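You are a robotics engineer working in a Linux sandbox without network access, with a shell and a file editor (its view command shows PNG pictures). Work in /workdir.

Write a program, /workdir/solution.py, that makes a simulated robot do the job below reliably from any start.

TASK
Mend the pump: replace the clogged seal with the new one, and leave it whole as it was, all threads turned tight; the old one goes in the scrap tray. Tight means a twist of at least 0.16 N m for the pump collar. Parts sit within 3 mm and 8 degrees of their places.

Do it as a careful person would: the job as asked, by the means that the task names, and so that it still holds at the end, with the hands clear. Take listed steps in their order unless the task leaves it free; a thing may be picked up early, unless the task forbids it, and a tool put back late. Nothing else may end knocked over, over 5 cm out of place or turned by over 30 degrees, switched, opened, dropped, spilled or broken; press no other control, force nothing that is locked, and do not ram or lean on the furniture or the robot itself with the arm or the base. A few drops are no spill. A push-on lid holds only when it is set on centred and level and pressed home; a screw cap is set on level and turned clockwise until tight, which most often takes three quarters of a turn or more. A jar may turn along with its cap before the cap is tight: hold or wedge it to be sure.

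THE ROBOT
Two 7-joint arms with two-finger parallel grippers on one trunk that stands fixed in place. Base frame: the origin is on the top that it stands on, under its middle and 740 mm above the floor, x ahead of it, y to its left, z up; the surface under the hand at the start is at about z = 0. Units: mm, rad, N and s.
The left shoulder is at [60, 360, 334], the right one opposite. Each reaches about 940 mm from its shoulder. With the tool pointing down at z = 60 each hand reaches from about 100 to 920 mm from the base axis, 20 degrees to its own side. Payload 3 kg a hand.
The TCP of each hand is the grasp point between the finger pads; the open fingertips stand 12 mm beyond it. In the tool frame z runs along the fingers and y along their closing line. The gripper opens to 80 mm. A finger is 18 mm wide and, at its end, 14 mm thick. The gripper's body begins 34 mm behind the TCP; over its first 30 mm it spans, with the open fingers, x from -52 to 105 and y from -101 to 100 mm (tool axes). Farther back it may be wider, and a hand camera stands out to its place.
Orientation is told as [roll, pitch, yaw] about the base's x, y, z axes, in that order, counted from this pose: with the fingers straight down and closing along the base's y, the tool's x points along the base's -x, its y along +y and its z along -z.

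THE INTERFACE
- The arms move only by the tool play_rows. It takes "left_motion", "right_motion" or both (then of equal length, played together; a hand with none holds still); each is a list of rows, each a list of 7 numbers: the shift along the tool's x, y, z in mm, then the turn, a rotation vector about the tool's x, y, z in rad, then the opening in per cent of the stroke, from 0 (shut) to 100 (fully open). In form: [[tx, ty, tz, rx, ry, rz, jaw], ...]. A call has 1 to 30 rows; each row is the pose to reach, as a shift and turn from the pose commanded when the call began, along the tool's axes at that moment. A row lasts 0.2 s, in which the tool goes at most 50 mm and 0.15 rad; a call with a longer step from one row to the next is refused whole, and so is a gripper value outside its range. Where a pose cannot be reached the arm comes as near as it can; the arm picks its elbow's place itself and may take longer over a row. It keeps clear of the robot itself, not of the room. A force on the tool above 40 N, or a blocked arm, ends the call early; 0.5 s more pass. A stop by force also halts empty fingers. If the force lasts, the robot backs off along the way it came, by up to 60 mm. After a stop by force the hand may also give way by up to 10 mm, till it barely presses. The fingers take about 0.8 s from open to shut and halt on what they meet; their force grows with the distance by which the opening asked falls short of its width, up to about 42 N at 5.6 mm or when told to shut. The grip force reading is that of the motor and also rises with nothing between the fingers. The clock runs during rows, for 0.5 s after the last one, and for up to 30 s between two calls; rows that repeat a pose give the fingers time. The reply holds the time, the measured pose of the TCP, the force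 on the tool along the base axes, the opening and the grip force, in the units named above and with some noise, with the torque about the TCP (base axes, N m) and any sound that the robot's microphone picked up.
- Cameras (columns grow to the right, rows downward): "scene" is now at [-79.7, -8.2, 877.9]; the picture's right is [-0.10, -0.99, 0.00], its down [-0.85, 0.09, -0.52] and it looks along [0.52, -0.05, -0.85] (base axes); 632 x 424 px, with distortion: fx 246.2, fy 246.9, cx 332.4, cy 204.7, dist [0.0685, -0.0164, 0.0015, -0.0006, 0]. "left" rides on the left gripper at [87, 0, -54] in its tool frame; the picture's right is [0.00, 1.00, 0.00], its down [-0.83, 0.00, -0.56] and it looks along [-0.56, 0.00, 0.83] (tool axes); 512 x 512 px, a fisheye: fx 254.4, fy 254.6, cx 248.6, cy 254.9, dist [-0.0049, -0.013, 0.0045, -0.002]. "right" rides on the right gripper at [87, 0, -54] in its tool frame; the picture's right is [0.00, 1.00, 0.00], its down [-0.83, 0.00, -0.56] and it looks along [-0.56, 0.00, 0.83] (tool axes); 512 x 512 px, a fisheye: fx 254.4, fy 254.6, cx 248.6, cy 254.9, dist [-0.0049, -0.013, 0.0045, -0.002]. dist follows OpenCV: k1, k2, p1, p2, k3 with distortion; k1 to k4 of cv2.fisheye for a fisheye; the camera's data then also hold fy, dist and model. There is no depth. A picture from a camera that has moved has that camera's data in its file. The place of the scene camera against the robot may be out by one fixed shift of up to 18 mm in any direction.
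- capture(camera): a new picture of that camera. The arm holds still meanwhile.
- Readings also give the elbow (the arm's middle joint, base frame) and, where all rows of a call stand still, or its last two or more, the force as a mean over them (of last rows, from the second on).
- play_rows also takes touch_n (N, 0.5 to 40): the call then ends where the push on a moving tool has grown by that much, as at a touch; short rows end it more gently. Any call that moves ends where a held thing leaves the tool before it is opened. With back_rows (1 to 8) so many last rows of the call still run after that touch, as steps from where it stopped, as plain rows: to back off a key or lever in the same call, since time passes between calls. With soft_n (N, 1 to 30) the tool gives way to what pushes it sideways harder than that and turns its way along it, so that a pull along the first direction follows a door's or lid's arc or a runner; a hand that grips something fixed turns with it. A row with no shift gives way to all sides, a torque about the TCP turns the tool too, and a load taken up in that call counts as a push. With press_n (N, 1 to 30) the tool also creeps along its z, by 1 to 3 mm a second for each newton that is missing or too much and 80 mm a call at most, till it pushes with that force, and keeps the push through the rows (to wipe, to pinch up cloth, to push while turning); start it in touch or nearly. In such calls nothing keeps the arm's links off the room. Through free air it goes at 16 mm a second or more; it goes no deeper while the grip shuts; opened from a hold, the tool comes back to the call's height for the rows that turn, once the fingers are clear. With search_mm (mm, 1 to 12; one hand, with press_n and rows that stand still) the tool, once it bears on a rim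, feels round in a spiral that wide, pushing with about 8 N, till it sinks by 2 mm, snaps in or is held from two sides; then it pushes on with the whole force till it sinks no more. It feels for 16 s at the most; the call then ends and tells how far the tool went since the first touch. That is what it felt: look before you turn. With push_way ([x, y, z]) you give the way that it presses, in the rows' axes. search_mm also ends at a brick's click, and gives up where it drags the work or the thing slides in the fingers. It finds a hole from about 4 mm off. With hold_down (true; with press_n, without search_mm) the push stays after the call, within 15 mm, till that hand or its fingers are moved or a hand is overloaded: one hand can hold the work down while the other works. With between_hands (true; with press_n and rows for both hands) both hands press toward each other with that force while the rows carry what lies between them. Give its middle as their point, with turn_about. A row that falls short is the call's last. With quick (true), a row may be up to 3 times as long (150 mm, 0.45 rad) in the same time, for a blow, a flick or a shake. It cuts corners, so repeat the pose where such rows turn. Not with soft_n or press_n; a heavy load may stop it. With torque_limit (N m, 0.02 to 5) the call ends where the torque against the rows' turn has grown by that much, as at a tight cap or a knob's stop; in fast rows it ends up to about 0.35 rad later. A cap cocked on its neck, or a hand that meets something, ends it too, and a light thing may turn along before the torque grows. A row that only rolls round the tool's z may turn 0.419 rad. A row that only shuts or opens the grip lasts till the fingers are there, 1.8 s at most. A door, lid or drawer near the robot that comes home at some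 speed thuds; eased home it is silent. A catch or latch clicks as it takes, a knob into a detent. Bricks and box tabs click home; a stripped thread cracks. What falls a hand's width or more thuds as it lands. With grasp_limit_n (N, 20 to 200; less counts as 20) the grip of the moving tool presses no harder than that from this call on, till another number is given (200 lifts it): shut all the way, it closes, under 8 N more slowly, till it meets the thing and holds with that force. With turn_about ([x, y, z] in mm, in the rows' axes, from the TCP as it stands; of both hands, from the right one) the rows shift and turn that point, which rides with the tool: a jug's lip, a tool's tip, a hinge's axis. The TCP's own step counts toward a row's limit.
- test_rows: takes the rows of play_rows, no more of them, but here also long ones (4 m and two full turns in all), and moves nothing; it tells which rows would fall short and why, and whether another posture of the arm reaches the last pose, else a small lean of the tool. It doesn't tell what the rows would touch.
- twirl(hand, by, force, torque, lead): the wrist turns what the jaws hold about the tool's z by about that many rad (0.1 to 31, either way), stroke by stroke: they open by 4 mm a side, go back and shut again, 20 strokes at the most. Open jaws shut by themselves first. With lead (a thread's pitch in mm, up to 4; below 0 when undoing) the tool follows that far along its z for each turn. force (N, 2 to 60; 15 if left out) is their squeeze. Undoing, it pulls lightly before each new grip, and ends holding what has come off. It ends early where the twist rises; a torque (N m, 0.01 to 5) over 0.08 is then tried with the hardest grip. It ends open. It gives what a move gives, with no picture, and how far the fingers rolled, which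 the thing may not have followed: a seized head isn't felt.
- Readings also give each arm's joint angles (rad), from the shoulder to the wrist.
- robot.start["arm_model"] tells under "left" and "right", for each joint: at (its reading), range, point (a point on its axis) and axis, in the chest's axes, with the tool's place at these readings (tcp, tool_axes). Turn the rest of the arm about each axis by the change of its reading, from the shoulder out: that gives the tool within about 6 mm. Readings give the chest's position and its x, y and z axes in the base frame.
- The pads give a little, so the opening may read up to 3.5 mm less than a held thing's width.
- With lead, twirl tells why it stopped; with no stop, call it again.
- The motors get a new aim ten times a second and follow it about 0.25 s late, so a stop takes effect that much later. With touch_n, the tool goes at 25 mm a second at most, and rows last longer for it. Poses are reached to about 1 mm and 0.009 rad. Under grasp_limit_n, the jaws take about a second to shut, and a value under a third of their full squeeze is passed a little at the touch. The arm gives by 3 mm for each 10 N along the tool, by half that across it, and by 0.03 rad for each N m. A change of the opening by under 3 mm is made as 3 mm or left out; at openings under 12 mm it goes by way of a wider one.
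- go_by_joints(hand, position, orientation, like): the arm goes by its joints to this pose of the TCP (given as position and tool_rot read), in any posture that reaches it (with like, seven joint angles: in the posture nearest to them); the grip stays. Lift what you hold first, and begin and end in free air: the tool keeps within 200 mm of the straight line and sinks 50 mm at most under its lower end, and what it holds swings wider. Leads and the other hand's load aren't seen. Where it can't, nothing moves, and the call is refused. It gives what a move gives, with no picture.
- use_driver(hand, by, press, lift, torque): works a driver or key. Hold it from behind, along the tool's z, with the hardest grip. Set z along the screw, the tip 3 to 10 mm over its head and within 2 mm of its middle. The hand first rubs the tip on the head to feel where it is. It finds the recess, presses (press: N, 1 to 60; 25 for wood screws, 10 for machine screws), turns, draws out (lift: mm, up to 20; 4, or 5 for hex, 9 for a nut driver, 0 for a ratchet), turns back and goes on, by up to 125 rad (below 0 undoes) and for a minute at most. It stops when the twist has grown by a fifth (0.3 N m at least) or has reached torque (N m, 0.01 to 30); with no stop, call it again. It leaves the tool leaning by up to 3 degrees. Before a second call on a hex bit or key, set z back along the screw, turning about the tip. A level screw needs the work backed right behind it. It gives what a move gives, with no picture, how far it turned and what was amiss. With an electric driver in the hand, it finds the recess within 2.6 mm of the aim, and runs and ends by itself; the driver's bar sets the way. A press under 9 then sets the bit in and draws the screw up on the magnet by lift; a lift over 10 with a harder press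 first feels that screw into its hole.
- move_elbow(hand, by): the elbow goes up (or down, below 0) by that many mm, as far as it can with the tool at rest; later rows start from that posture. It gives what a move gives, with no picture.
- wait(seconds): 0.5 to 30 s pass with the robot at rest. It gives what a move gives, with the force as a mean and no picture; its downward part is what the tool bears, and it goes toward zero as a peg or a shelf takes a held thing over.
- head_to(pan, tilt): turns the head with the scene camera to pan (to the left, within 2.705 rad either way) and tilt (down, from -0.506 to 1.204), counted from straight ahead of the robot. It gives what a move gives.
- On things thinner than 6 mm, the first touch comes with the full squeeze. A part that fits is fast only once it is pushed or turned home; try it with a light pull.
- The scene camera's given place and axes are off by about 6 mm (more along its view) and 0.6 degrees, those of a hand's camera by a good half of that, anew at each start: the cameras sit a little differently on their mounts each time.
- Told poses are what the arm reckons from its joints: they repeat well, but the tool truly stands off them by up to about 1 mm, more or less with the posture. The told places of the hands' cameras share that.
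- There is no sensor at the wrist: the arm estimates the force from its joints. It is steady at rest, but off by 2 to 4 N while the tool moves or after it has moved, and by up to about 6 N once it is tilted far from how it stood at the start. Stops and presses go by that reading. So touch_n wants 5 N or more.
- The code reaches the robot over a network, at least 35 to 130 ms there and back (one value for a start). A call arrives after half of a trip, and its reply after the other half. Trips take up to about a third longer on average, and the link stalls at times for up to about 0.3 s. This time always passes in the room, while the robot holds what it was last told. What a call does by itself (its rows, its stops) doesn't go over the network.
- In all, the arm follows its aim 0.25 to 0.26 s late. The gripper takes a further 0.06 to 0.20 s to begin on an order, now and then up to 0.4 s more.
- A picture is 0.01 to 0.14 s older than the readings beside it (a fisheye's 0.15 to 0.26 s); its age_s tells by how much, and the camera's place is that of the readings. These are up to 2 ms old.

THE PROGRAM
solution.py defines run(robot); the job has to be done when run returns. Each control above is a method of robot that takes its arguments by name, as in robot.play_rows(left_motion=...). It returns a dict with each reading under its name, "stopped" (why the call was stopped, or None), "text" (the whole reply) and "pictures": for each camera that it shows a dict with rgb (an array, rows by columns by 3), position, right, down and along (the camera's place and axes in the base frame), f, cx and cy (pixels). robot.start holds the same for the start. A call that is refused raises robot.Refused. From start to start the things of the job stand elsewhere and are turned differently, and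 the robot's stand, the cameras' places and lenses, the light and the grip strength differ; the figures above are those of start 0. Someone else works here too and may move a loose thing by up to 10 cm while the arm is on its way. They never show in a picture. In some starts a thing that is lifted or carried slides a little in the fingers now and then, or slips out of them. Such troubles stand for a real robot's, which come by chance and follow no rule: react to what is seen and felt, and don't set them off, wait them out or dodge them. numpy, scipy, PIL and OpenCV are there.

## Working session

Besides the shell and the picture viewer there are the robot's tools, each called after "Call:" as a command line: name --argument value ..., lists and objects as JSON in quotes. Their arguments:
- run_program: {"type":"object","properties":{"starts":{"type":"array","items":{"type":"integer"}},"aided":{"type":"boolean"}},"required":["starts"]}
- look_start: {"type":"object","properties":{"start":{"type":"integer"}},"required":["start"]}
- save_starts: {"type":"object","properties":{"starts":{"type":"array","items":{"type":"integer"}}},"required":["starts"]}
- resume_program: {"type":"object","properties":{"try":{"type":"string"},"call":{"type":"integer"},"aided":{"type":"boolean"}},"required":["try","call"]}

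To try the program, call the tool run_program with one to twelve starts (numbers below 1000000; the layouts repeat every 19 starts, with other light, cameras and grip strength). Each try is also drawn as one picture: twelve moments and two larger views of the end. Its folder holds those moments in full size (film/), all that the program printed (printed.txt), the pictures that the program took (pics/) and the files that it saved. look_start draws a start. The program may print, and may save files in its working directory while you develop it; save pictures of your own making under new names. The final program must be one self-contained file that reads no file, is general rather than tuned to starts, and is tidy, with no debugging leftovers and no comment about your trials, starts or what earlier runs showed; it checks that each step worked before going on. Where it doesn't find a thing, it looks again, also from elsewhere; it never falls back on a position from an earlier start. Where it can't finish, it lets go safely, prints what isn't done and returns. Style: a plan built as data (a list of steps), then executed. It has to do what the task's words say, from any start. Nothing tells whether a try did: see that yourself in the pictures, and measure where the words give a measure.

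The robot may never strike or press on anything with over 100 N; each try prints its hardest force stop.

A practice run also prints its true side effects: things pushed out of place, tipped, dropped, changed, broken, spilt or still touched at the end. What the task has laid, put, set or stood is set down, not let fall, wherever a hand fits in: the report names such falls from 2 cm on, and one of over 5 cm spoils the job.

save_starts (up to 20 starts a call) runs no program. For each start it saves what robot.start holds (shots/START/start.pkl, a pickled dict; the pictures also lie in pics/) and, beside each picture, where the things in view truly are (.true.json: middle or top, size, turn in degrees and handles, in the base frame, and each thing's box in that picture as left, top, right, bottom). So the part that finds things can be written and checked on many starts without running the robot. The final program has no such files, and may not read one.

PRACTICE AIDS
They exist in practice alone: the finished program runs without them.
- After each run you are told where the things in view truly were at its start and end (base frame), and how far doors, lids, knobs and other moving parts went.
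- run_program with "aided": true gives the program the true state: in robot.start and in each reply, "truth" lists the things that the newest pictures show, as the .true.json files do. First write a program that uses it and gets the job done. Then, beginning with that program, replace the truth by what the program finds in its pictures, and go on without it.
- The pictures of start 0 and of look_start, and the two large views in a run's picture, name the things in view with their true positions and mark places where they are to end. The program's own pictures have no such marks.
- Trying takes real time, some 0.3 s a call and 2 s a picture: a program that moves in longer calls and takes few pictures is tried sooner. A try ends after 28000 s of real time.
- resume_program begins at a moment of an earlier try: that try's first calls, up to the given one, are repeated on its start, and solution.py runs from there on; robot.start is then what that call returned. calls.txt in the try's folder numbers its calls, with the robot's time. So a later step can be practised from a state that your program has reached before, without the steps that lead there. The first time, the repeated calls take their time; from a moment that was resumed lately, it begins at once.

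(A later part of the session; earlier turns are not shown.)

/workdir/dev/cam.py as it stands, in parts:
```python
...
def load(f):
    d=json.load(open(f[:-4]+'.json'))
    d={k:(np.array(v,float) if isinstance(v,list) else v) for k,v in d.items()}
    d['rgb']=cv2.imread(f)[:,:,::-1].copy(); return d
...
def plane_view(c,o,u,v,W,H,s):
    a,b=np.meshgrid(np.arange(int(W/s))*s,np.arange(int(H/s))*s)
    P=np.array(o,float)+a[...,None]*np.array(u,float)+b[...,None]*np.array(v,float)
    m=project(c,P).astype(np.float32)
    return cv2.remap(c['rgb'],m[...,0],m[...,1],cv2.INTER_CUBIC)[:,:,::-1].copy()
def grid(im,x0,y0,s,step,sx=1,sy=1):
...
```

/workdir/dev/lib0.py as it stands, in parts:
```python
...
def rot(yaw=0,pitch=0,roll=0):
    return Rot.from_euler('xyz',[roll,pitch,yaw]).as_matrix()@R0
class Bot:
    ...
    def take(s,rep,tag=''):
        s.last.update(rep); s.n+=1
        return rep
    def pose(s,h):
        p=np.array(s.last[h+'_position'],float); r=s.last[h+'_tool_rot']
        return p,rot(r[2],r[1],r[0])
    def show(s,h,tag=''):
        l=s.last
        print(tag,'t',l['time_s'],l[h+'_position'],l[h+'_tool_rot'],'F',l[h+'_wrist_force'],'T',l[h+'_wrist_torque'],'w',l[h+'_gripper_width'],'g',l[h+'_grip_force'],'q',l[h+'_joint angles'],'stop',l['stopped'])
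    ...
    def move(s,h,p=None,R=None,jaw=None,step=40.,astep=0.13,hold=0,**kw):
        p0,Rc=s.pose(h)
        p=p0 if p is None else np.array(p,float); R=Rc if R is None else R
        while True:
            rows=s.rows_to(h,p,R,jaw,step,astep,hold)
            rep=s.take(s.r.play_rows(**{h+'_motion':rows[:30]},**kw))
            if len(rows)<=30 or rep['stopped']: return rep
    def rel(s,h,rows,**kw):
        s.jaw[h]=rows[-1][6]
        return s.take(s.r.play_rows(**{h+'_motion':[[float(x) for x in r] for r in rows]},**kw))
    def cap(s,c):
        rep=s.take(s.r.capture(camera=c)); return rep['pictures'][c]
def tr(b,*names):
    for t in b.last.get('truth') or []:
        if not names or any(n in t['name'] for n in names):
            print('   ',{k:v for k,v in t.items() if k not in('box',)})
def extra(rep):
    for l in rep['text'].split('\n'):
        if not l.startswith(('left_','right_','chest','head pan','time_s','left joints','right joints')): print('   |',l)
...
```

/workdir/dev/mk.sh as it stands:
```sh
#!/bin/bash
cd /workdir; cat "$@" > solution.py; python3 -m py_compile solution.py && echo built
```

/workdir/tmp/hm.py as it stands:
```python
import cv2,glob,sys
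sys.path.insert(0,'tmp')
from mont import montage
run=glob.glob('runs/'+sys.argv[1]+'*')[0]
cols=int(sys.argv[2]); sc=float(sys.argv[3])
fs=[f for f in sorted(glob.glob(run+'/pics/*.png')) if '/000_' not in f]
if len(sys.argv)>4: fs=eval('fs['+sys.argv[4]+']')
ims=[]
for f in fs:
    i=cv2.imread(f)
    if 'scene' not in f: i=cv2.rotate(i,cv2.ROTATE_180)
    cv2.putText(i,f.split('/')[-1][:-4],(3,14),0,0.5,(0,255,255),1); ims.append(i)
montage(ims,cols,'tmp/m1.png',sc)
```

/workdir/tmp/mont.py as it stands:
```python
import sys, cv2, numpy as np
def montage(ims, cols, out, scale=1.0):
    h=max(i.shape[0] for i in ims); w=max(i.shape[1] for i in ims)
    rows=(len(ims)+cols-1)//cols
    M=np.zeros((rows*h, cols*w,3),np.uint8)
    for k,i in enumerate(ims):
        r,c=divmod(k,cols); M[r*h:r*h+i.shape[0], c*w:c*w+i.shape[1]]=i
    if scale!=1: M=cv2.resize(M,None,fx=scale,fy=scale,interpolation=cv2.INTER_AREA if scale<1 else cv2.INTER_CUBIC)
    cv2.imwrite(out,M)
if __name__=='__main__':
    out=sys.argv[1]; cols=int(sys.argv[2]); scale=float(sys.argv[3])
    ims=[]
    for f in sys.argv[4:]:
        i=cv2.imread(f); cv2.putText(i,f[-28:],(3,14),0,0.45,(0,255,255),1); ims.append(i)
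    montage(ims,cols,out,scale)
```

```bash
cd /workdir; r=$(ls -d runs/* | tail -1); echo $r; grep -E "^(pull|turned|   \|)|collar" $r/printed.txt | cut -c1-140 | head -30; tail -n 1 $r/calls.txt | tr '\n' ';'; python3 tmp/hm.py $(basename $r) 4 1 "-4:"
```

```text
runs/009_start2
turned t 211.2 [169.7, 99.7, 128.5] [0.0, 0.0, -2.775] F [-0.8, -2.2, -0.9] T [0.19, -0.13, 0.01] w 44.1 g 31.3 q [0.291, 0.295, 0.991, 2.47
pull t 212.6 [169.7, 99.6, 128.5] [0.0, 0.0, -2.777] F [-0.7, -0.3, -8.2] T [0.22, -0.11, 0.06] w 44.1 g 30.8 q [0.291, 0.293, 0.991, 2.475,
    {'name': 'pump collar', 'centre': [170.0, 99.0, 107.0], 'size': [43.0, 43.0, 40.0], 'yaw': 35.0, 'tilt': 0, 'foot_top_z': [87.0, 127.0]}
turned t 221.9 [169.7, 99.6, 128.4] [-0.002, 0.0, -2.775] F [-1.6, -3.3, 0.6] T [0.4, -0.24, 0.1] w 44.1 g 31.1 q [0.295, 0.291, 0.988, 2.47
pull t 223.3 [169.6, 99.5, 128.5] [-0.002, 0.002, -2.777] F [-1.4, -0.7, -6.5] T [0.3, -0.2, 0.16] w 44.1 g 30.3 q [0.295, 0.291, 0.988, 2.4
    {'name': 'pump collar', 'centre': [170.0, 99.0, 108.0], 'size': [43.0, 43.0, 40.0], 'yaw': 121.0, 'tilt': 0, 'foot_top_z': [88.0, 128.0]
turned t 232.8 [170.3, 100.1, 129.6] [-0.004, 0.007, -2.782] F [-0.1, -2.9, 2.7] T [0.46, 0.06, 0.07] w 43.8 g 31.1 q [0.298, 0.284, 0.984, 
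pull t 234.2 [170.3, 99.8, 129.6] [-0.004, 0.005, -2.78] F [0.8, -0.2, -6.0] T [0.38, 0.05, 0.11] w 43.8 g 30.8 q [0.297, 0.284, 0.986, 2.47
    {'name': 'pump collar', 'centre': [170.0, 99.0, 109.0], 'size': [43.0, 43.0, 40.0], 'yaw': -154.0, 'tilt': 0, 'foot_top_z': [89.0, 129.0
turned t 243.5 [169.5, 100.0, 129.9] [0.002, -0.002, -2.777] F [-1.3, -2.1, 2.2] T [0.13, 0.02, 0.05] w 43.0 g 31.1 q [0.297, 0.288, 0.99, 2
pull t 244.8 [170.0, 100.5, 132.3] [0.002, -0.002, -2.781] F [-0.7, -0.7, -0.6] T [0.01, -0.11, 0.07] w 43.0 g 30.9 q [0.29, 0.281, 0.997, 2
    {'name': 'pump collar', 'centre': [171.0, 100.0, 112.0], 'size': [43.0, 43.0, 40.0], 'yaw': -68.0, 'tilt': 0, 'foot_top_z': [92.0, 132.0
    {'name': 'pump collar', 'centre': [171.0, 100.0, 142.0], 'size': [43.0, 43.0, 40.0], 'yaw': -68.0, 'tilt': 0, 'foot_top_z': [121.0, 162.
    {'name': 'pump collar', 'centre': [171.0, 100.0, 192.0], 'size': [43.0, 43.0, 40.0], 'yaw': -68.0, 'tilt': 0, 'foot_top_z': [172.0, 212.
123 249.7 s capture;
```

View /workdir/tmp/m1.png

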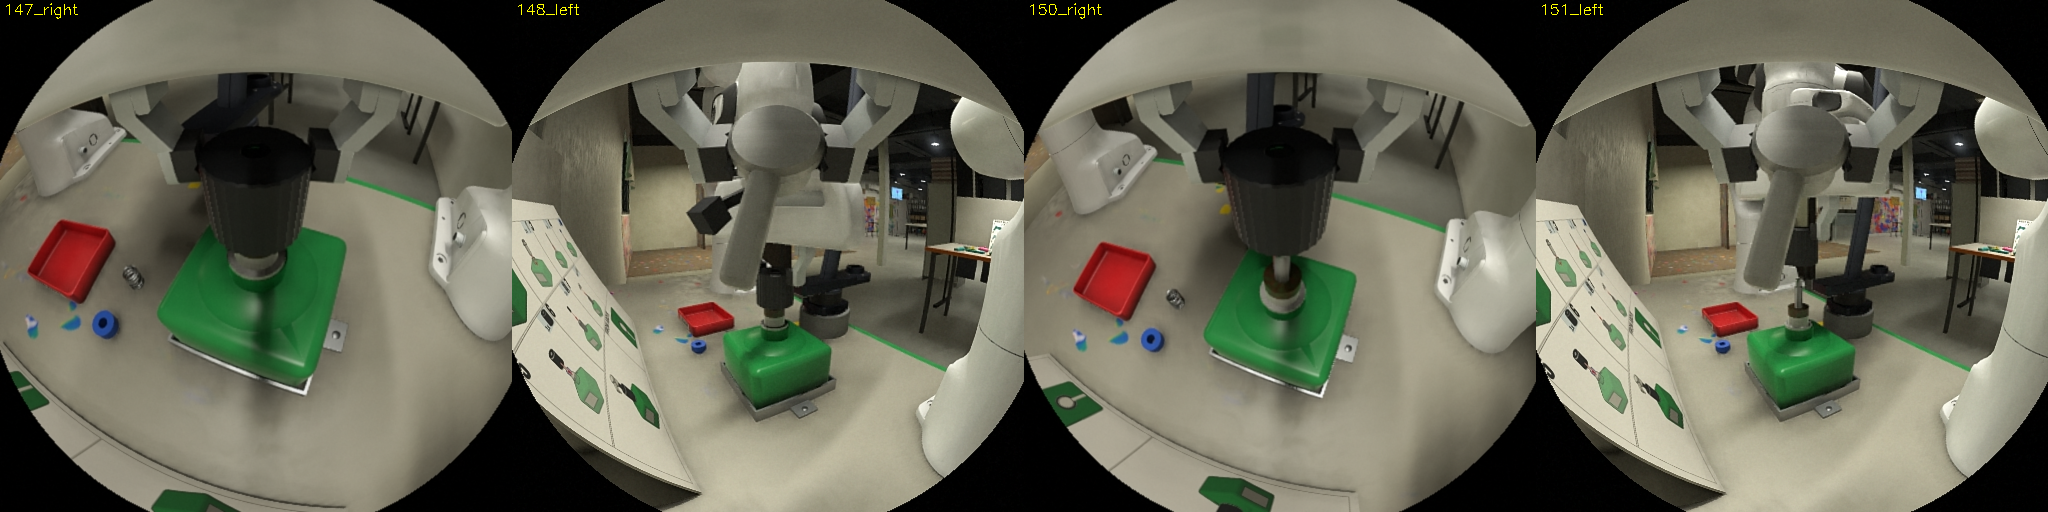

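```bash
cd /workdir; cat > dev/e7.py <<'EOF'
def run(robot):
    b=Bot(robot); b.jaw['left']=0; b.jaw['right']=0
    J=np.array([170.,100.]); h='right'
    b.move('left',[330,330,350],rot(-2.09)); b.move('left',[400,480,380],rot(-1.0)); b.show('left')
    C=np.array([215.,215.]); Y=4.4
    b.move(h,[*C,212],rot(Y)); b.show(h)
    b.move(h,[*C,55],rot(Y),hold=1); b.show(h); b.cap(h)
    rep=b.move(h,[*C,30],rot(Y),step=2,touch_n=5); b.show(h); extra(rep)
    b.rel(h,[[0,0,0,0,0,0,75]]); b.move(h,[*C,100],rot(Y),step=15); b.cap(h); tr(b,'collar')
    b.move(h,[*C,200],rot(Y)); b.move(h,[*J,200],rot(3.14)); b.move(h,[*J,200],rot(1.57),hold=1); b.cap(h)
    b.move(h,[*J,160],rot(1.57),jaw=44,hold=2); b.show(h); b.cap(h)
    b.move(h,[*J,120.5],rot(1.57),step=10,hold=2); b.show(h); b.cap(h)
    rep=b.rel(h,[[0,0,0,0,0,0,0]]); b.show(h,'closed'); extra(rep); b.cap(h)
    for k in range(6):
        rep=b.rel(h,[[0,0,-1,0,0,0,0]]+[[0,0,-2,0,0,0,0]]*3); b.show(h,'pull'); extra(rep)
    b.cap(h); tr(b,'pump','jug','seal')
    rep=b.move(h,[*J,150],rot(1.57),step=4,hold=2); b.show(h); extra(rep); b.cap(h); tr(b,'plunger','barrel','clogged')
    rep=b.move(h,[*J,185],rot(1.57),step=4,hold=2); b.show(h); extra(rep); b.cap(h); tr(b,'plunger','barrel','clogged')
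EOF
dev/mk.sh dev/lib0.py dev/e7.py
```

```text
built
```

Call:
resume_program --try "009_start2" --call 123 --aided true

```text
start 2: the program ran to its end; ended at 288 s after 30 calls; force stops 0; side effects: mend seal old is still touched; mend head is still touched; picture: runs/010_start2/film.png
truly, at the start (base frame, mm): new seal middle [245.0, -29.0, 8.0], turned -154.0 degrees; pump collar middle [170.0, 100.0, 100.0], turned -90.0 degrees; pump head middle [152.0, 100.0, 154.0], turned -90.0 degrees; scrap tray top [205.0, -137.0, 4.0], turned 97.0 degrees; pump leaflet middle [434.0, 31.0, 133.0], turned -85.0 degrees; scrap tray middle [205.0, -137.0, 13.0], turned 97.0 degrees
truly, at the end (base frame, mm): pump barrel middle [170.0, 100.0, 64.0], turned -92.0 degrees; pump plunger middle [170.0, 100.0, 105.0], turned -90.0 degrees; new seal middle [245.0, -29.0, 8.0], turned -154.0 degrees; pump spring middle [189.0, -29.0, 11.0], turned -89.0 degrees; pump collar middle [216.0, 216.0, 20.0], turned -17.0 degrees; pump head middle [396.0, 495.0, 371.0], turned -160.0 degrees; clogged seal middle [170.0, 99.0, 173.0], turned -92.0 degrees; scrap tray top [205.0, -137.0, 4.0], turned 97.0 degrees; green paint jug middle [171.0, 100.0, 46.0], turned -90.0 degrees; pump leaflet middle [434.0, 31.0, 133.0], turned -85.0 degrees; scrap tray middle [205.0, -137.0, 13.0], turned 97.0 degrees
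stop None
    {'name': 'pump barrel', 'centre': [170.0, 100.0, 64.0], 'size': [34.0, 34.0, 87.0], 'yaw': -92.0, 'tilt': 0, 'foot_top_z': [20.0, 107.0]}
    {'name': 'pump plunger', 'centre': [170.0, 100.0, 105.0], 'size': [18.0, 18.0, 94.0], 'yaw': -90.0, 'tilt': 0, 'foot_top_z': [58.0, 152.0]}
    {'name': 'new seal', 'centre': [245.0, -29.0, 8.0], 'size': [26.0, 26.0, 16.0], 'yaw': -154.0, 'tilt': 0, 'foot_top_z': [0.0, 16.0]}
    {'name': 'pump spring', 'centre': [189.0, -29.0, 11.0], 'size': [18.0, 18.0, 22.0], 'yaw': -89.0, 'tilt': 0, 'foot_top_z': [0.0, 22.0]}
    {'name': 'pump collar', 'centre': [216.0, 216.0, 20.0], 'size': [43.0, 43.0, 40.0], 'yaw': -17.0, 'tilt': 0, 'foot_top_z': [0.0, 40.0]}
    {'name': 'pump head', 'centre': [396.0, 495.0, 371.0], 'size': [34.0, 69.0, 22.0], 'yaw': -160.0, 'tilt': 19, 'foot_top_z': [348.0, 393.0]}
    {'name': 'clogged seal', 'centre': [170.0, 100.0, 121.0], 'size': [26.0, 26.0, 16.0], 'yaw': -93.0, 'tilt': 0, 'foot_top_z': [113.0, 129.0]}
    {'name': 'green paint jug', 'centre': [171.0, 100.0, 46.0], 'size': [110.0, 110.0, 92.0], 'yaw': -90.0, 'tilt': 0, 'foot_top_z': [0.0, 92.0]}
    {'name': 'pump leaflet', 'centre': [434.0, 31.0, 133.0], 'size': [420.0, 193.0, 265.0], 'yaw': -85.0, 'tilt': 0, 'foot_top_z': [0.0, 265.0]}
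 t 285.1 [170.4, 99.8, 150.5] [-0.004, 0.002, 1.573] F [-0.1, -2.1, -0.5] T [0.04, -0.01, -0.02] w 24.8 g 30.8 q [0.204, 0.225, 1.096, 2.478, -0.372, 0.592, 0.03] stop None
    {'name': 'pump barrel', 'centre': [170.0, 100.0, 64.0], 'size': [34.0, 34.0, 87.0], 'yaw': -92.0, 'tilt': 0, 'foot_top_z': [20.0, 107.0]}
    {'name': 'pump plunger', 'centre': [170.0, 100.0, 105.0], 'size': [18.0, 18.0, 94.0], 'yaw': -90.0, 'tilt': 0, 'foot_top_z': [58.0, 152.0]}
    {'name': 'clogged seal', 'centre': [170.0, 99.0, 139.0], 'size': [26.0, 26.0, 16.0], 'yaw': -92.0, 'tilt': 1, 'foot_top_z': [131.0, 147.0]}
 t 288.0 [170.2, 99.7, 184.4] [-0.004, 0.002, 1.573] F [-0.4, -2.1, -0.3] T [0.15, -0.05, 0.05] w 24.8 g 31.4 q [0.056, 0.059, 1.274, 2.478, -0.101, 0.649, -0.162] stop None
    {'name': 'pump barrel', 'centre': [170.0, 100.0, 64.0], 'size': [34.0, 34.0, 87.0], 'yaw': -92.0, 'tilt': 0, 'foot_top_z': [20.0, 107.0]}
    {'name': 'pump plunger', 'centre': [170.0, 100.0, 105.0], 'size': [18.0, 18.0, 94.0], 'yaw': -90.0, 'tilt': 0, 'foot_top_z': [58.0, 152.0]}
    {'name': 'clogged seal', 'centre': [170.0, 99.0, 173.0], 'size': [26.0, 26.0, 16.0], 'yaw': -92.0, 'tilt': 1, 'foot_top_z': [164.0, 181.0]}
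```

```bash
cd /workdir; r=$(ls -d runs/* | tail -1); echo $r; cat $r/printed.txt | cut -c1-150 | head -18; tail -n 1 $r/calls.txt | tr '\n' ';'; python3 tmp/hm.py $(basename $r) 5 0.85 "-9:"
```

```text
runs/010_start2
 t 254.1 [401.1, 479.6, 380.4] [0.003, 0.0, -1.005] F [-0.7, 0.2, -1.9] T [-0.05, -0.16, 0.05] w 33.2 g 30.9 q [0.264, -0.716, -0.499, 2.522, -0.335, 
 t 256.1 [215.0, 214.8, 211.8] [0.0, 0.0, -1.881] F [0.2, -1.7, -0.8] T [0.21, -0.08, 0.08] w 43.0 g 30.6 q [0.323, 0.541, 1.072, 1.993, -0.586, 0.956
 t 257.7 [214.9, 215.7, 55.7] [0.0, 0.0, -1.885] F [-0.8, -1.1, -0.3] T [0.2, -0.1, 0.01] w 43.0 g 31.0 q [0.536, 0.805, 0.784, 1.97, -0.859, 0.737, -
 t 260.3 [215.8, 216.2, 40.7] [0.0, 0.0, -1.885] F [0.3, -0.3, -0.2] T [0.07, 0.01, 0.01] w 43.0 g 30.6 q [0.555, 0.836, 0.757, 1.955, -0.881, 0.719, 
   | stopped in row 10 (right hand): the force on the tool changed by as much as was asked; the commanded pose now lies on the row's line, as far alon
    {'name': 'pump collar', 'centre': [216.0, 216.0, 20.0], 'size': [43.0, 43.0, 40.0], 'yaw': -17.0, 'tilt': 0, 'foot_top_z': [0.0, 40.0]}
 t 271.4 [169.8, 100.3, 159.7] [0.002, 0.002, 1.574] F [-1.5, -3.5, 1.8] T [0.24, -0.12, 0.1] w 44.1 g 0.2 q [0.152, 0.197, 1.155, 2.477, -0.314, 0.61
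 t 273.2 [170.1, 100.2, 120.6] [0.003, -0.005, 1.566] F [-1.1, -0.6, -0.3] T [0.11, -0.18, -0.02] w 44.1 g 0.2 q [0.314, 0.321, 0.96, 2.47, -0.52, 0.5
closed t 274.5 [170.2, 100.2, 120.7] [0.003, -0.005, 1.564] F [-1.1, -0.6, 0.0] T [0.11, -0.16, -0.02] w 24.8 g 31.1 q [0.312, 0.321, 0.96, 2.47, -0.5
pull t 276.1 [170.0, 99.9, 122.6] [0.001, -0.004, 1.564] F [-1.3, -1.7, -0.4] T [0.22, -0.14, -0.01] w 24.8 g 31.3 q [0.307, 0.316, 0.969, 2.471, -0.5
pull t 277.4 [170.0, 100.1, 124.7] [0.001, -0.004, 1.564] F [-1.3, -1.8, 0.4] T [0.22, -0.17, 0.01] w 24.8 g 30.6 q [0.298, 0.311, 0.977, 2.471, -0.50
pull t 278.8 [169.8, 100.2, 126.7] [0.001, -0.005, 1.564] F [-1.5, -2.2, -0.8] T [0.16, -0.16, 0.09] w 24.8 g 30.9 q [0.291, 0.304, 0.986, 2.473, -0.4
pull t 280.2 [169.8, 100.3, 128.8] [0.001, -0.005, 1.564] F [-0.2, -2.9, -0.1] T [0.2, -0.04, 0.08] w 24.8 g 31.4 q [0.284, 0.298, 0.997, 2.473, -0.48
pull t 281.6 [169.6, 100.4, 130.5] [0.001, -0.005, 1.564] F [-0.5, -2.4, 0.1] T [0.15, -0.16, -0.03] w 24.8 g 30.9 q [0.278, 0.291, 1.005, 2.475, -0.4
pull t 283.0 [169.7, 100.3, 132.5] [0.003, -0.005, 1.564] F [-1.3, -1.9, 0.0] T [0.14, -0.16, -0.05] w 24.8 g 30.5 q [0.271, 0.286, 1.014, 2.475, -0.4
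    {'name': 'pump barrel', 'centre': [170.0, 100.0, 64.0], 'size': [34.0, 34.0, 87.0], 'yaw': -92.0, 'tilt': 0, 'foot_top_z': [20.0, 107.0]}
    {'name': 'pump plunger', 'centre': [170.0, 100.0, 105.0], 'size': [18.0, 18.0, 94.0], 'yaw': -90.0, 'tilt': 0, 'foot_top_z': [58.0, 152.0]}
    {'name': 'new seal', 'centre': [245.0, -29.0, 8.0], 'size': [26.0, 26.0, 16.0], 'yaw': -154.0, 'tilt': 0, 'foot_top_z': [0.0, 16.0]}
153 288.1 s capture;
```

View /workdir/tmp/m1.png

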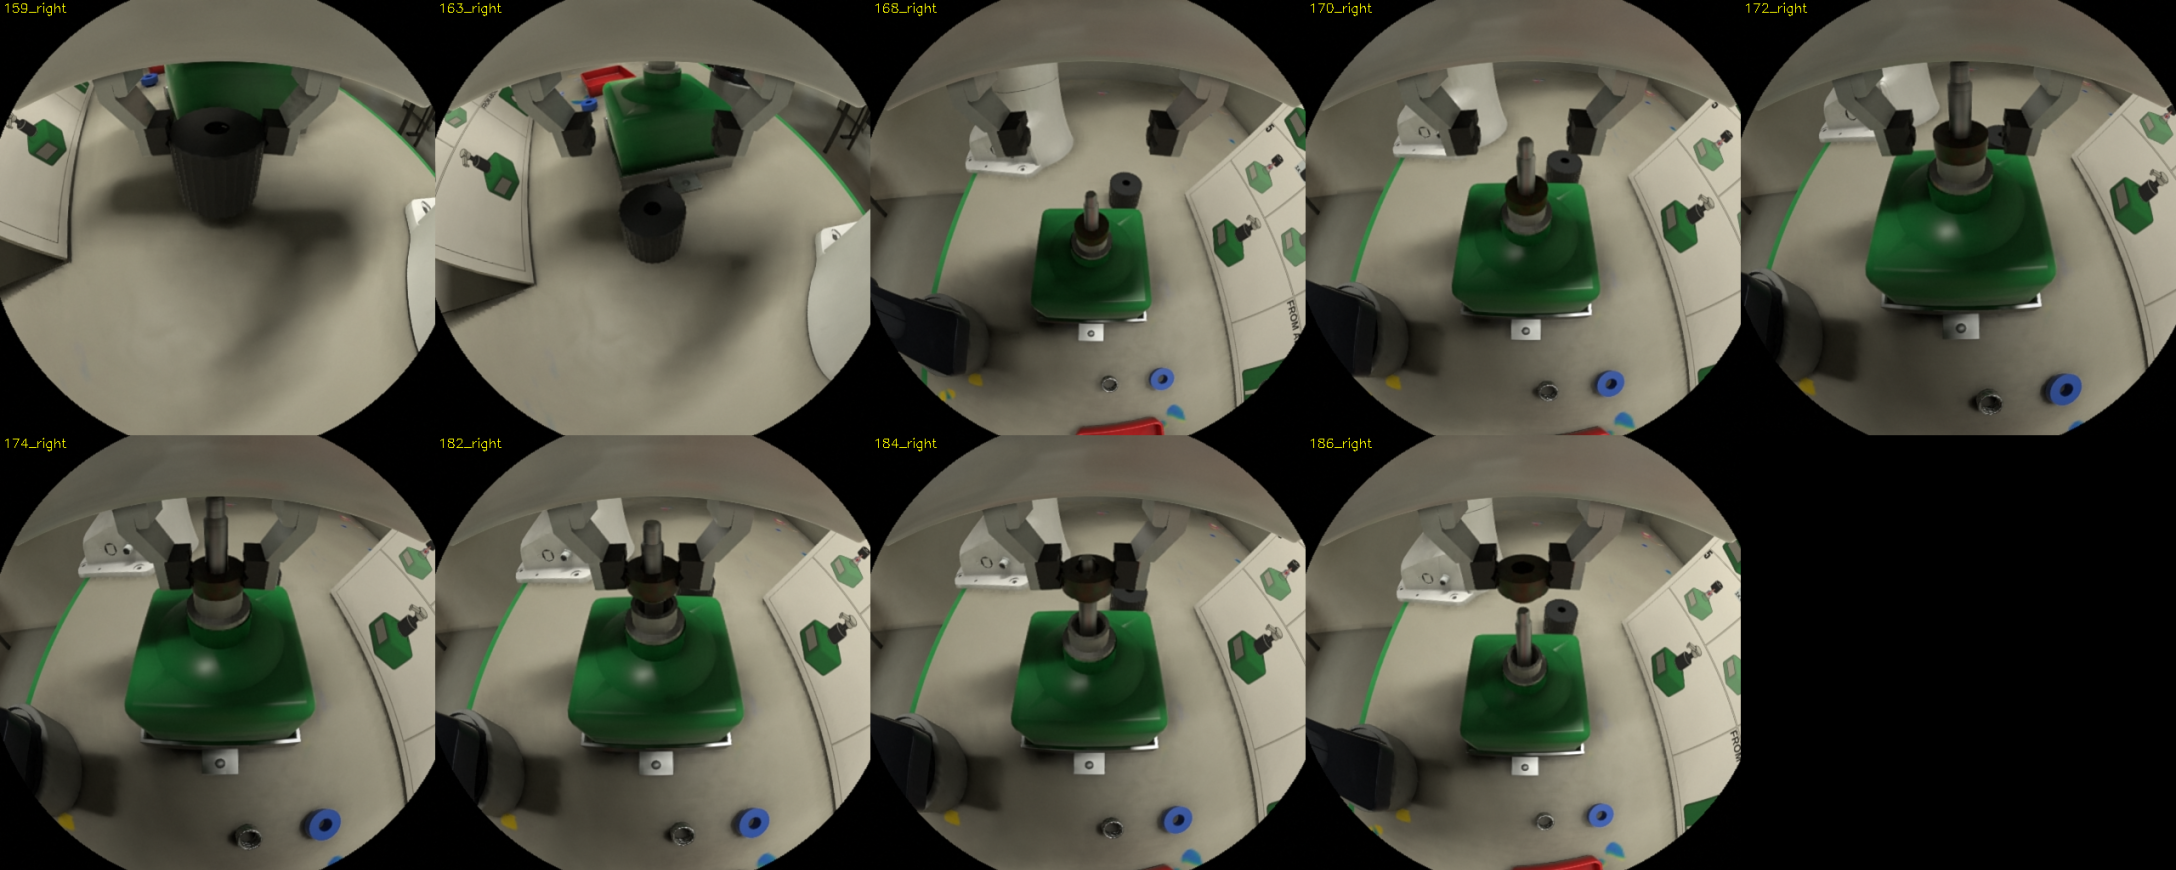

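```bash
cd /workdir; cat > dev/e8.py <<'EOF'
def run(robot):
    b=Bot(robot); b.jaw['left']=0; b.jaw['right']=0
    J=np.array([170.3,99.8]); h='right'
    b.move(h,[215,-100,185],rot(1.57)); b.show(h)
    b.move(h,[220,-125,45],rot(1.57),hold=1); b.show(h); b.cap(h)
    rep=b.move(h,[220,-125,15],rot(1.57),step=2,touch_n=5); b.show(h); extra(rep)
    b.rel(h,[[0,0,0,0,0,0,45]]); b.move(h,[220,-125,80],rot(1.57),step=15); b.cap(h); tr(b,'clogged')
    S=[245,-29]
    b.move(h,[*S,80],rot(1.57),jaw=44,hold=1); b.cap(h)
    b.move(h,[*S,19.5],rot(1.57),step=15,hold=2); b.show(h); b.cap(h)
    rep=b.rel(h,[[0,0,0,0,0,0,0]]); b.show(h,'closed'); extra(rep); b.cap(h)
    b.move(h,[*S,185],rot(1.57)); b.move(h,[*J,185],rot(1.57),hold=2); b.move(h,[*J,176],rot(1.57),hold=2); b.show(h); b.cap(h); tr(b,'new','plunger')
    rep=b.move(h,[*J,115],rot(1.57),step=3,touch_n=6); b.show(h); extra(rep); b.cap(h); tr(b,'new','plunger')
    b.rel(h,[[0,0,0,0,0,0,45]]); b.move(h,[*J,190],rot(1.57),step=15); b.cap(h); tr(b,'new','plunger')
    C=np.array([215.8,216.2]); Y=4.4
    b.move(h,[*J,200],rot(3.14),jaw=60); b.move(h,[*C,200],rot(Y)); b.move(h,[*C,80],rot(Y));b.move(h,[*C,34],rot(Y),step=15,hold=2); b.show(h)
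    rep=b.rel(h,[[0,0,0,0,0,0,0]]); b.show(h,'closed'); b.cap(h)
    b.move(h,[*C,200],rot(Y)); b.move(h,[*J,200],rot(Y),hold=2); b.move(h,[*J,190],rot(Y),hold=2); b.show(h); b.cap(h); tr(b,'collar','plunger')
    rep=b.move(h,[*J,115],rot(Y),step=3,touch_n=6); b.show(h); extra(rep); b.cap(h); tr(b,'collar','plunger')
    for k in range(9):
        rep=b.rel(h,[[0,0,0,0,0,0.2*(i+1),0] for i in range(15)],press_n=5,torque_limit=0.5); b.show(h,'screw'); extra(rep); b.cap(h); tr(b,'collar','jug')
        if rep['stopped']: break
        p,R=b.pose(h)
        b.rel(h,[[0,0,0,0,0,0,70]]); b.move(h,[*J,max(120.5,p[2]-3)],rot(Y-1.5)); b.move(h,[*J,max(120.5,p[2]-3)],rot(Y),hold=1);  b.rel(h,[[0,0,0,0,0,0,0]])
EOF
dev/mk.sh dev/lib0.py dev/e8.py; python3 - <<'EOF'
import sys; sys.path[:0]=['dev','tmp']
from cam import *; from mont import montage
J=np.array([170.3,100,0.]); u=np.array([1.,0,0])
ims=[]
for f,top in (('172',165),('182',165),('186',195)):
    c=load(f'runs/010_start2/pics/{f}_right.png')
    im=plane_view(c,J-u*35+[0,0,top],u,[0,0,-1],70,95,0.11); im=np.clip((im/255.)**0.55*255,0,255).astype(np.uint8)
    ims.append(grid(im,-35,top,0.11,5,1,-1))
montage(ims,3,'tmp/m2.png')
EOF
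```

```text
built
```

Call:
resume_program --try "010_start2" --call 153 --aided true

```text
start 2: the program ran to its end; ended at 414 s after 72 calls; force stops 0; side effects: mend collar is still touched; mend head is still touched; picture: runs/011_start2/film.png
truly, at the start (base frame, mm): new seal middle [245.0, -29.0, 8.0], turned -154.0 degrees; pump collar middle [170.0, 100.0, 100.0], turned -90.0 degrees; pump head middle [152.0, 100.0, 154.0], turned -90.0 degrees; scrap tray top [205.0, -137.0, 4.0], turned 97.0 degrees; pump leaflet middle [434.0, 31.0, 133.0], turned -85.0 degrees; scrap tray middle [205.0, -137.0, 13.0], turned 97.0 degrees
truly, at the end (base frame, mm): pump barrel middle [170.0, 100.0, 64.0], turned -91.0 degrees; pump plunger middle [170.0, 100.0, 105.0], turned -79.0 degrees; new seal middle [170.0, 100.0, 109.0], turned -154.0 degrees; pump spring middle [189.0, -29.0, 11.0], turned -89.0 degrees; pump collar middle [170.0, 100.0, 100.0], turned -18.0 degrees; pump head middle [396.0, 495.0, 371.0], turned -160.0 degrees; clogged seal middle [229.0, -125.0, 15.0], turned -88.0 degrees; scrap tray top [205.0, -137.0, 4.0], turned 97.0 degrees; green paint jug middle [170.0, 100.0, 46.0], turned -90.0 degrees; scrap tray middle [205.0, -137.0, 13.0], turned 97.0 degrees; pump leaflet middle [434.0, 31.0, 133.0], turned -85.0 degrees
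1.394] F [-0.1, -3.3, 3.8] T [0.17, 0.01, 0.02] w 45.1 g 30.5 q [-0.506, -0.59, 1.918, 2.424, 0.918, 0.724, -0.695] stop None
    {'name': 'pump collar', 'centre': [170.0, 100.0, 105.0], 'size': [43.0, 43.0, 40.0], 'yaw': -174.0, 'tilt': 0, 'foot_top_z': [85.0, 125.0]}
    {'name': 'green paint jug', 'centre': [170.0, 100.0, 46.0], 'size': [110.0, 110.0, 92.0], 'yaw': -90.0, 'tilt': 0, 'foot_top_z': [0.0, 92.0]}
screw t 376.7 [170.2, 99.8, 118.5] [0.0, 0.0, 1.395] F [-1.2, -2.3, 3.8] T [0.02, -0.09, -0.02] w 43.8 g 31.0 q [-0.506, -0.595, 1.918, 2.423, 0.92, 0.726, -0.695] stop None
    {'name': 'pump collar', 'centre': [170.0, 100.0, 103.0], 'size': [43.0, 43.0, 40.0], 'yaw': 14.0, 'tilt': 0, 'foot_top_z': [83.0, 124.0]}
    {'name': 'green paint jug', 'centre': [170.0, 100.0, 46.0], 'size': [110.0, 110.0, 92.0], 'yaw': -90.0, 'tilt': 0, 'foot_top_z': [0.0, 92.0]}
screw t 389.5 [170.2, 99.8, 118.4] [-0.002, -0.003, 1.398] F [-0.9, -3.3, 3.9] T [-0.03, -0.19, 0.0] w 43.0 g 30.9 q [-0.501, -0.597, 1.916, 2.426, 0.925, 0.721, -0.702] stop None
    {'name': 'pump collar', 'centre': [171.0, 99.0, 102.0], 'size': [43.0, 43.0, 40.0], 'yaw': -158.0, 'tilt': 0, 'foot_top_z': [82.0, 122.0]}
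    {'name': 'green paint jug', 'centre': [171.0, 99.0, 46.0], 'size': [110.0, 110.0, 92.0], 'yaw': -90.0, 'tilt': 0, 'foot_top_z': [0.0, 92.0]}
screw t 402.6 [170.2, 99.6, 118.8] [0.002, -0.002, 1.391] F [-2.3, -3.6, 2.3] T [0.11, -0.15, 0.12] w 44.1 g 30.5 q [-0.508, -0.59, 1.92, 2.424, 0.916, 0.721, -0.689] stop None
    {'name': 'pump collar', 'centre': [171.0, 100.0, 101.0], 'size': [43.0, 43.0, 40.0], 'yaw': 29.0, 'tilt': 0, 'foot_top_z': [81.0, 121.0]}
    {'name': 'green paint jug', 'centre': [171.0, 99.0, 46.0], 'size': [110.0, 110.0, 92.0], 'yaw': -90.0, 'tilt': 0, 'foot_top_z': [0.0, 92.0]}
screw t 413.8 [169.2, 100.0, 119.3] [-0.002, 0.0, -2.972] F [-1.3, -0.5, 1.7] T [-0.01, -0.14, 0.01] w 43.4 g 28.1 q [-0.768, -0.335, 2.169, 2.468, 0.55, 0.546, -2.365] stop stopped in row 6 (right hand): the torque grew by the amount asked; the commanded pose is now the measured one
   | stopped in row 6 (right hand): the torque grew by the amount asked; the commanded pose is now the measured one
    {'name': 'pump collar', 'centre': [170.0, 100.0, 100.0], 'size': [43.0, 43.0, 40.0], 'yaw': -18.0, 'tilt': 0, 'foot_top_z': [80.0, 120.0]}
    {'name': 'green paint jug', 'centre': [170.0, 100.0, 46.0], 'size': [110.0, 110.0, 92.0], 'yaw': -90.0, 'tilt': 0, 'foot_top_z': [0.0, 92.0]}
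```

```bash
cd /workdir; r=$(ls -d runs/* | tail -1); echo $r; cat $r/printed.txt | sed "s/'size': \[[^]]*\], //" | cut -c1-170 | head -34; tail -n 1 $r/calls.txt | tr '\n' ';'
```

```text
runs/011_start2
 t 290.0 [213.8, -99.5, 185.0] [0.0, -0.001, 1.567] F [-0.2, -1.5, 0.9] T [0.14, -0.04, 0.03] w 24.8 g 30.7 q [0.438, -0.63, 0.754, 2.976, 0.628, 0.757, -0.965] stop None
 t 292.4 [219.6, -126.0, 44.8] [0.0, 0.0, 1.567] F [-0.7, -3.3, 1.0] T [0.32, -0.09, 0.06] w 24.8 g 31.5 q [-0.466, -0.712, 1.909, 2.882, 1.595, 0.665, -1.628] stop None
 t 294.2 [219.6, -124.9, 37.2] [0.0, 0.0, 1.567] F [-2.0, -1.8, 1.2] T [0.1, -0.15, 0.03] w 24.8 g 31.4 q [-0.503, -0.73, 1.955, 2.866, 1.632, 0.667, -1.649] stop stopped
   | stopped in row 6 (right hand): the force on the tool changed by as much as was asked; the commanded pose now lies on the row's line, as far along as the tool got
    {'name': 'clogged seal', 'centre': [229.0, -125.0, 15.0], 'yaw': -88.0, 'tilt': 50, 'foot_top_z': [-1.0, 32.0]}
 t 299.7 [245.0, -28.7, 20.0] [0.0, -0.004, 1.572] F [0.4, -1.9, 1.1] T [0.2, 0.02, -0.05] w 43.8 g 0.0 q [-0.796, -0.742, 2.149, 2.592, 1.454, 0.607, -1.499] stop None
closed t 301.5 [244.9, -28.7, 20.0] [0.0, -0.004, 1.572] F [0.4, -1.9, 0.9] T [0.21, 0.02, -0.04] w 24.8 g 31.6 q [-0.796, -0.742, 2.149, 2.592, 1.454, 0.607, -1.499] sto
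 t 306.5 [170.9, 99.1, 176.6] [0.002, 0.003, 1.571] F [-0.7, -1.9, 1.2] T [0.17, -0.03, 0.1] w 24.8 g 30.6 q [-0.297, -0.571, 1.653, 2.426, 0.805, 0.848, -0.803] stop Non
    {'name': 'pump plunger', 'centre': [170.0, 100.0, 105.0], 'yaw': -90.0, 'tilt': 0, 'foot_top_z': [58.0, 152.0]}
    {'name': 'new seal', 'centre': [171.0, 99.0, 164.0], 'yaw': -154.0, 'tilt': 0, 'foot_top_z': [156.0, 173.0]}
 t 311.4 [170.3, 100.4, 120.9] [0.002, -0.003, 1.562] F [0.2, -0.8, -0.3] T [0.11, -0.01, 0.08] w 24.8 g 30.8 q [-0.517, -0.56, 1.927, 2.428, 0.885, 0.703, -0.841] stop s
   | stopped in row 21 (right hand): the force on the tool changed by as much as was asked; the commanded pose now lies on the row's line, as far along as the tool got
    {'name': 'pump plunger', 'centre': [170.0, 100.0, 105.0], 'yaw': -90.0, 'tilt': 0, 'foot_top_z': [58.0, 152.0]}
    {'name': 'new seal', 'centre': [171.0, 100.0, 109.0], 'yaw': -155.0, 'tilt': 0, 'foot_top_z': [101.0, 117.0]}
    {'name': 'pump plunger', 'centre': [170.0, 100.0, 105.0], 'yaw': -90.0, 'tilt': 0, 'foot_top_z': [58.0, 152.0]}
    {'name': 'new seal', 'centre': [170.0, 100.0, 109.0], 'yaw': -155.0, 'tilt': 0, 'foot_top_z': [101.0, 117.0]}
 t 323.4 [215.1, 216.9, 34.1] [0.0, 0.0, -1.887] F [-0.8, -1.7, 1.4] T [0.05, -0.14, 0.09] w 59.8 g 0.1 q [-1.293, -0.737, 2.615, 1.976, 0.639, 0.6, -3.505] stop None
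closed t 324.9 [215.1, 216.9, 34.1] [0.002, 0.002, -1.88] F [-0.5, -1.3, 0.9] T [0.02, -0.16, 0.08] w 43.4 g 30.8 q [-1.293, -0.735, 2.616, 1.976, 0.639, 0.599, -3.512] s
 t 329.6 [170.4, 100.3, 190.3] [0.0, 0.0, -1.888] F [-0.2, -1.3, 0.9] T [0.09, -0.07, 0.05] w 43.4 g 30.9 q [-0.908, -0.009, 2.244, 2.473, 0.01, 0.661, -3.067] stop None
    {'name': 'pump plunger', 'centre': [170.0, 100.0, 105.0], 'yaw': -90.0, 'tilt': 0, 'foot_top_z': [58.0, 152.0]}
    {'name': 'pump collar', 'centre': [171.0, 100.0, 177.0], 'yaw': -18.0, 'tilt': 0, 'foot_top_z': [156.0, 197.0]}
 t 335.3 [170.7, 100.0, 122.8] [0.002, 0.0, -1.88] F [-1.1, -0.5, 1.6] T [-0.09, -0.2, 0.09] w 43.4 g 30.5 q [-1.025, -0.232, 2.4, 2.484, 0.321, 0.508, -3.297] stop stopp
   | stopped in row 25 (right hand): the force on the tool changed by as much as was asked; the commanded pose now lies on the row's line, as far along as the tool got
    {'name': 'pump plunger', 'centre': [170.0, 100.0, 105.0], 'yaw': -90.0, 'tilt': 0, 'foot_top_z': [58.0, 152.0]}
    {'name': 'pump collar', 'centre': [171.0, 100.0, 109.0], 'yaw': -18.0, 'tilt': 0, 'foot_top_z': [89.0, 129.0]}
screw t 339.0 [170.2, 99.8, 121.5] [0.002, 0.0, 1.398] F [-1.8, -2.7, 3.3] T [0.23, 0.04, 0.04] w 43.4 g 30.6 q [-0.51, -0.567, 1.92, 2.428, 0.887, 0.712, -0.679] stop No
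    {'name': 'pump collar', 'centre': [171.0, 99.0, 108.0], 'yaw': 170.0, 'tilt': 0, 'foot_top_z': [88.0, 128.0]}
    {'name': 'green paint jug', 'centre': [171.0, 99.0, 46.0], 'yaw': -90.0, 'tilt': 0, 'foot_top_z': [0.0, 92.0]}
screw t 351.5 [170.4, 99.9, 119.7] [0.0, 0.0, 1.393] F [-0.3, -2.2, 3.5] T [0.07, -0.13, 0.07] w 44.8 g 30.6 q [-0.499, -0.599, 1.911, 2.423, 0.922, 0.73, -0.695] stop No
    {'name': 'pump collar', 'centre': [171.0, 99.0, 106.0], 'yaw': -2.0, 'tilt': 0, 'foot_top_z': [86.0, 126.0]}
    {'name': 'green paint jug', 'centre': [171.0, 99.0, 46.0], 'yaw': -90.0, 'tilt': 0, 'foot_top_z': [0.0, 92.0]}
screw t 364.0 [170.0, 99.9, 119.0] [0.003, -0.002, 1.394] F [-0.1, -3.3, 3.8] T [0.17, 0.01, 0.02] w 45.1 g 30.5 q [-0.506, -0.59, 1.918, 2.424, 0.918, 0.724, -0.695] sto
    {'name': 'pump collar', 'centre': [170.0, 100.0, 105.0], 'yaw': -174.0, 'tilt': 0, 'foot_top_z': [85.0, 125.0]}
    {'name': 'green paint jug', 'centre': [170.0, 100.0, 46.0], 'yaw': -90.0, 'tilt': 0, 'foot_top_z': [0.0, 92.0]}
225 413.8 s capture;
```

View /workdir/tmp/m2.png

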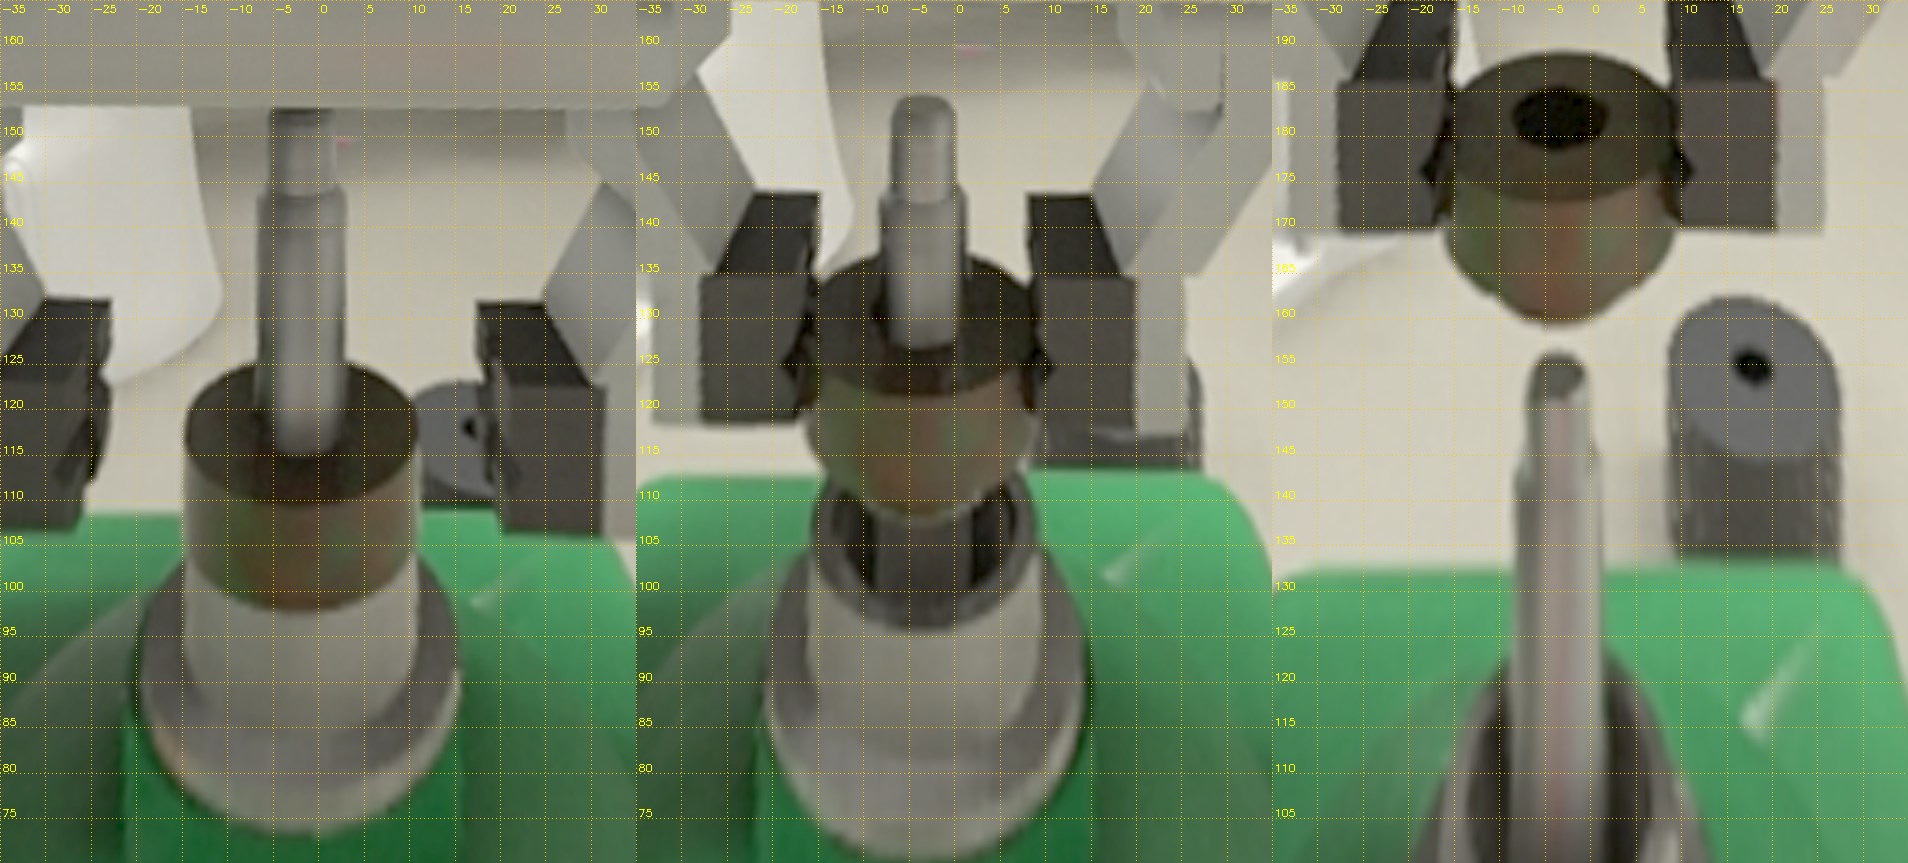

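```bash
cd /workdir; cat > dev/e9.py <<'EOF'
def run(robot):
    b=Bot(robot); b.jaw['left']=0; b.jaw['right']=0
    J=np.array([170.3,99.8]); h='right'
    def t(tag):
        l=b.last; print(tag,l[h+'_tool_rot'][2],l[h+'_wrist_torque'][2],l[h+'_wrist_force'][2],[x['yaw'] for x in l['truth'] if 'collar' in x['name'] or 'jug' in x['name']])
    b.take(robot.wait(seconds=1)); t('rest')
    b.rel(h,[[0,0,0,0,0,0,70]]);b.take(robot.wait(seconds=1)); t('open'); b.rel(h,[[0,0,0,0,0,0,0]]); b.take(robot.wait(seconds=1)); t('shut')
    for k in range(12):
        rep=b.rel(h,[[0,0,0,0,0,-0.02,0]]*4); t('undo'); extra(rep)
    b.cap(h); t('')
    for k in range(22):
        rep=b.rel(h,[[0,0,0,0,0,0.02,0]]*4); t('do'); extra(rep)
    b.cap(h); t('')
    for k in range(12):
        rep=b.rel(h,[[0,0,0,0,0,0.05,0]]*4); t('more'); extra(rep)
    b.cap(h); t('')
EOF
dev/mk.sh dev/lib0.py dev/e9.py
```

```text
built
```

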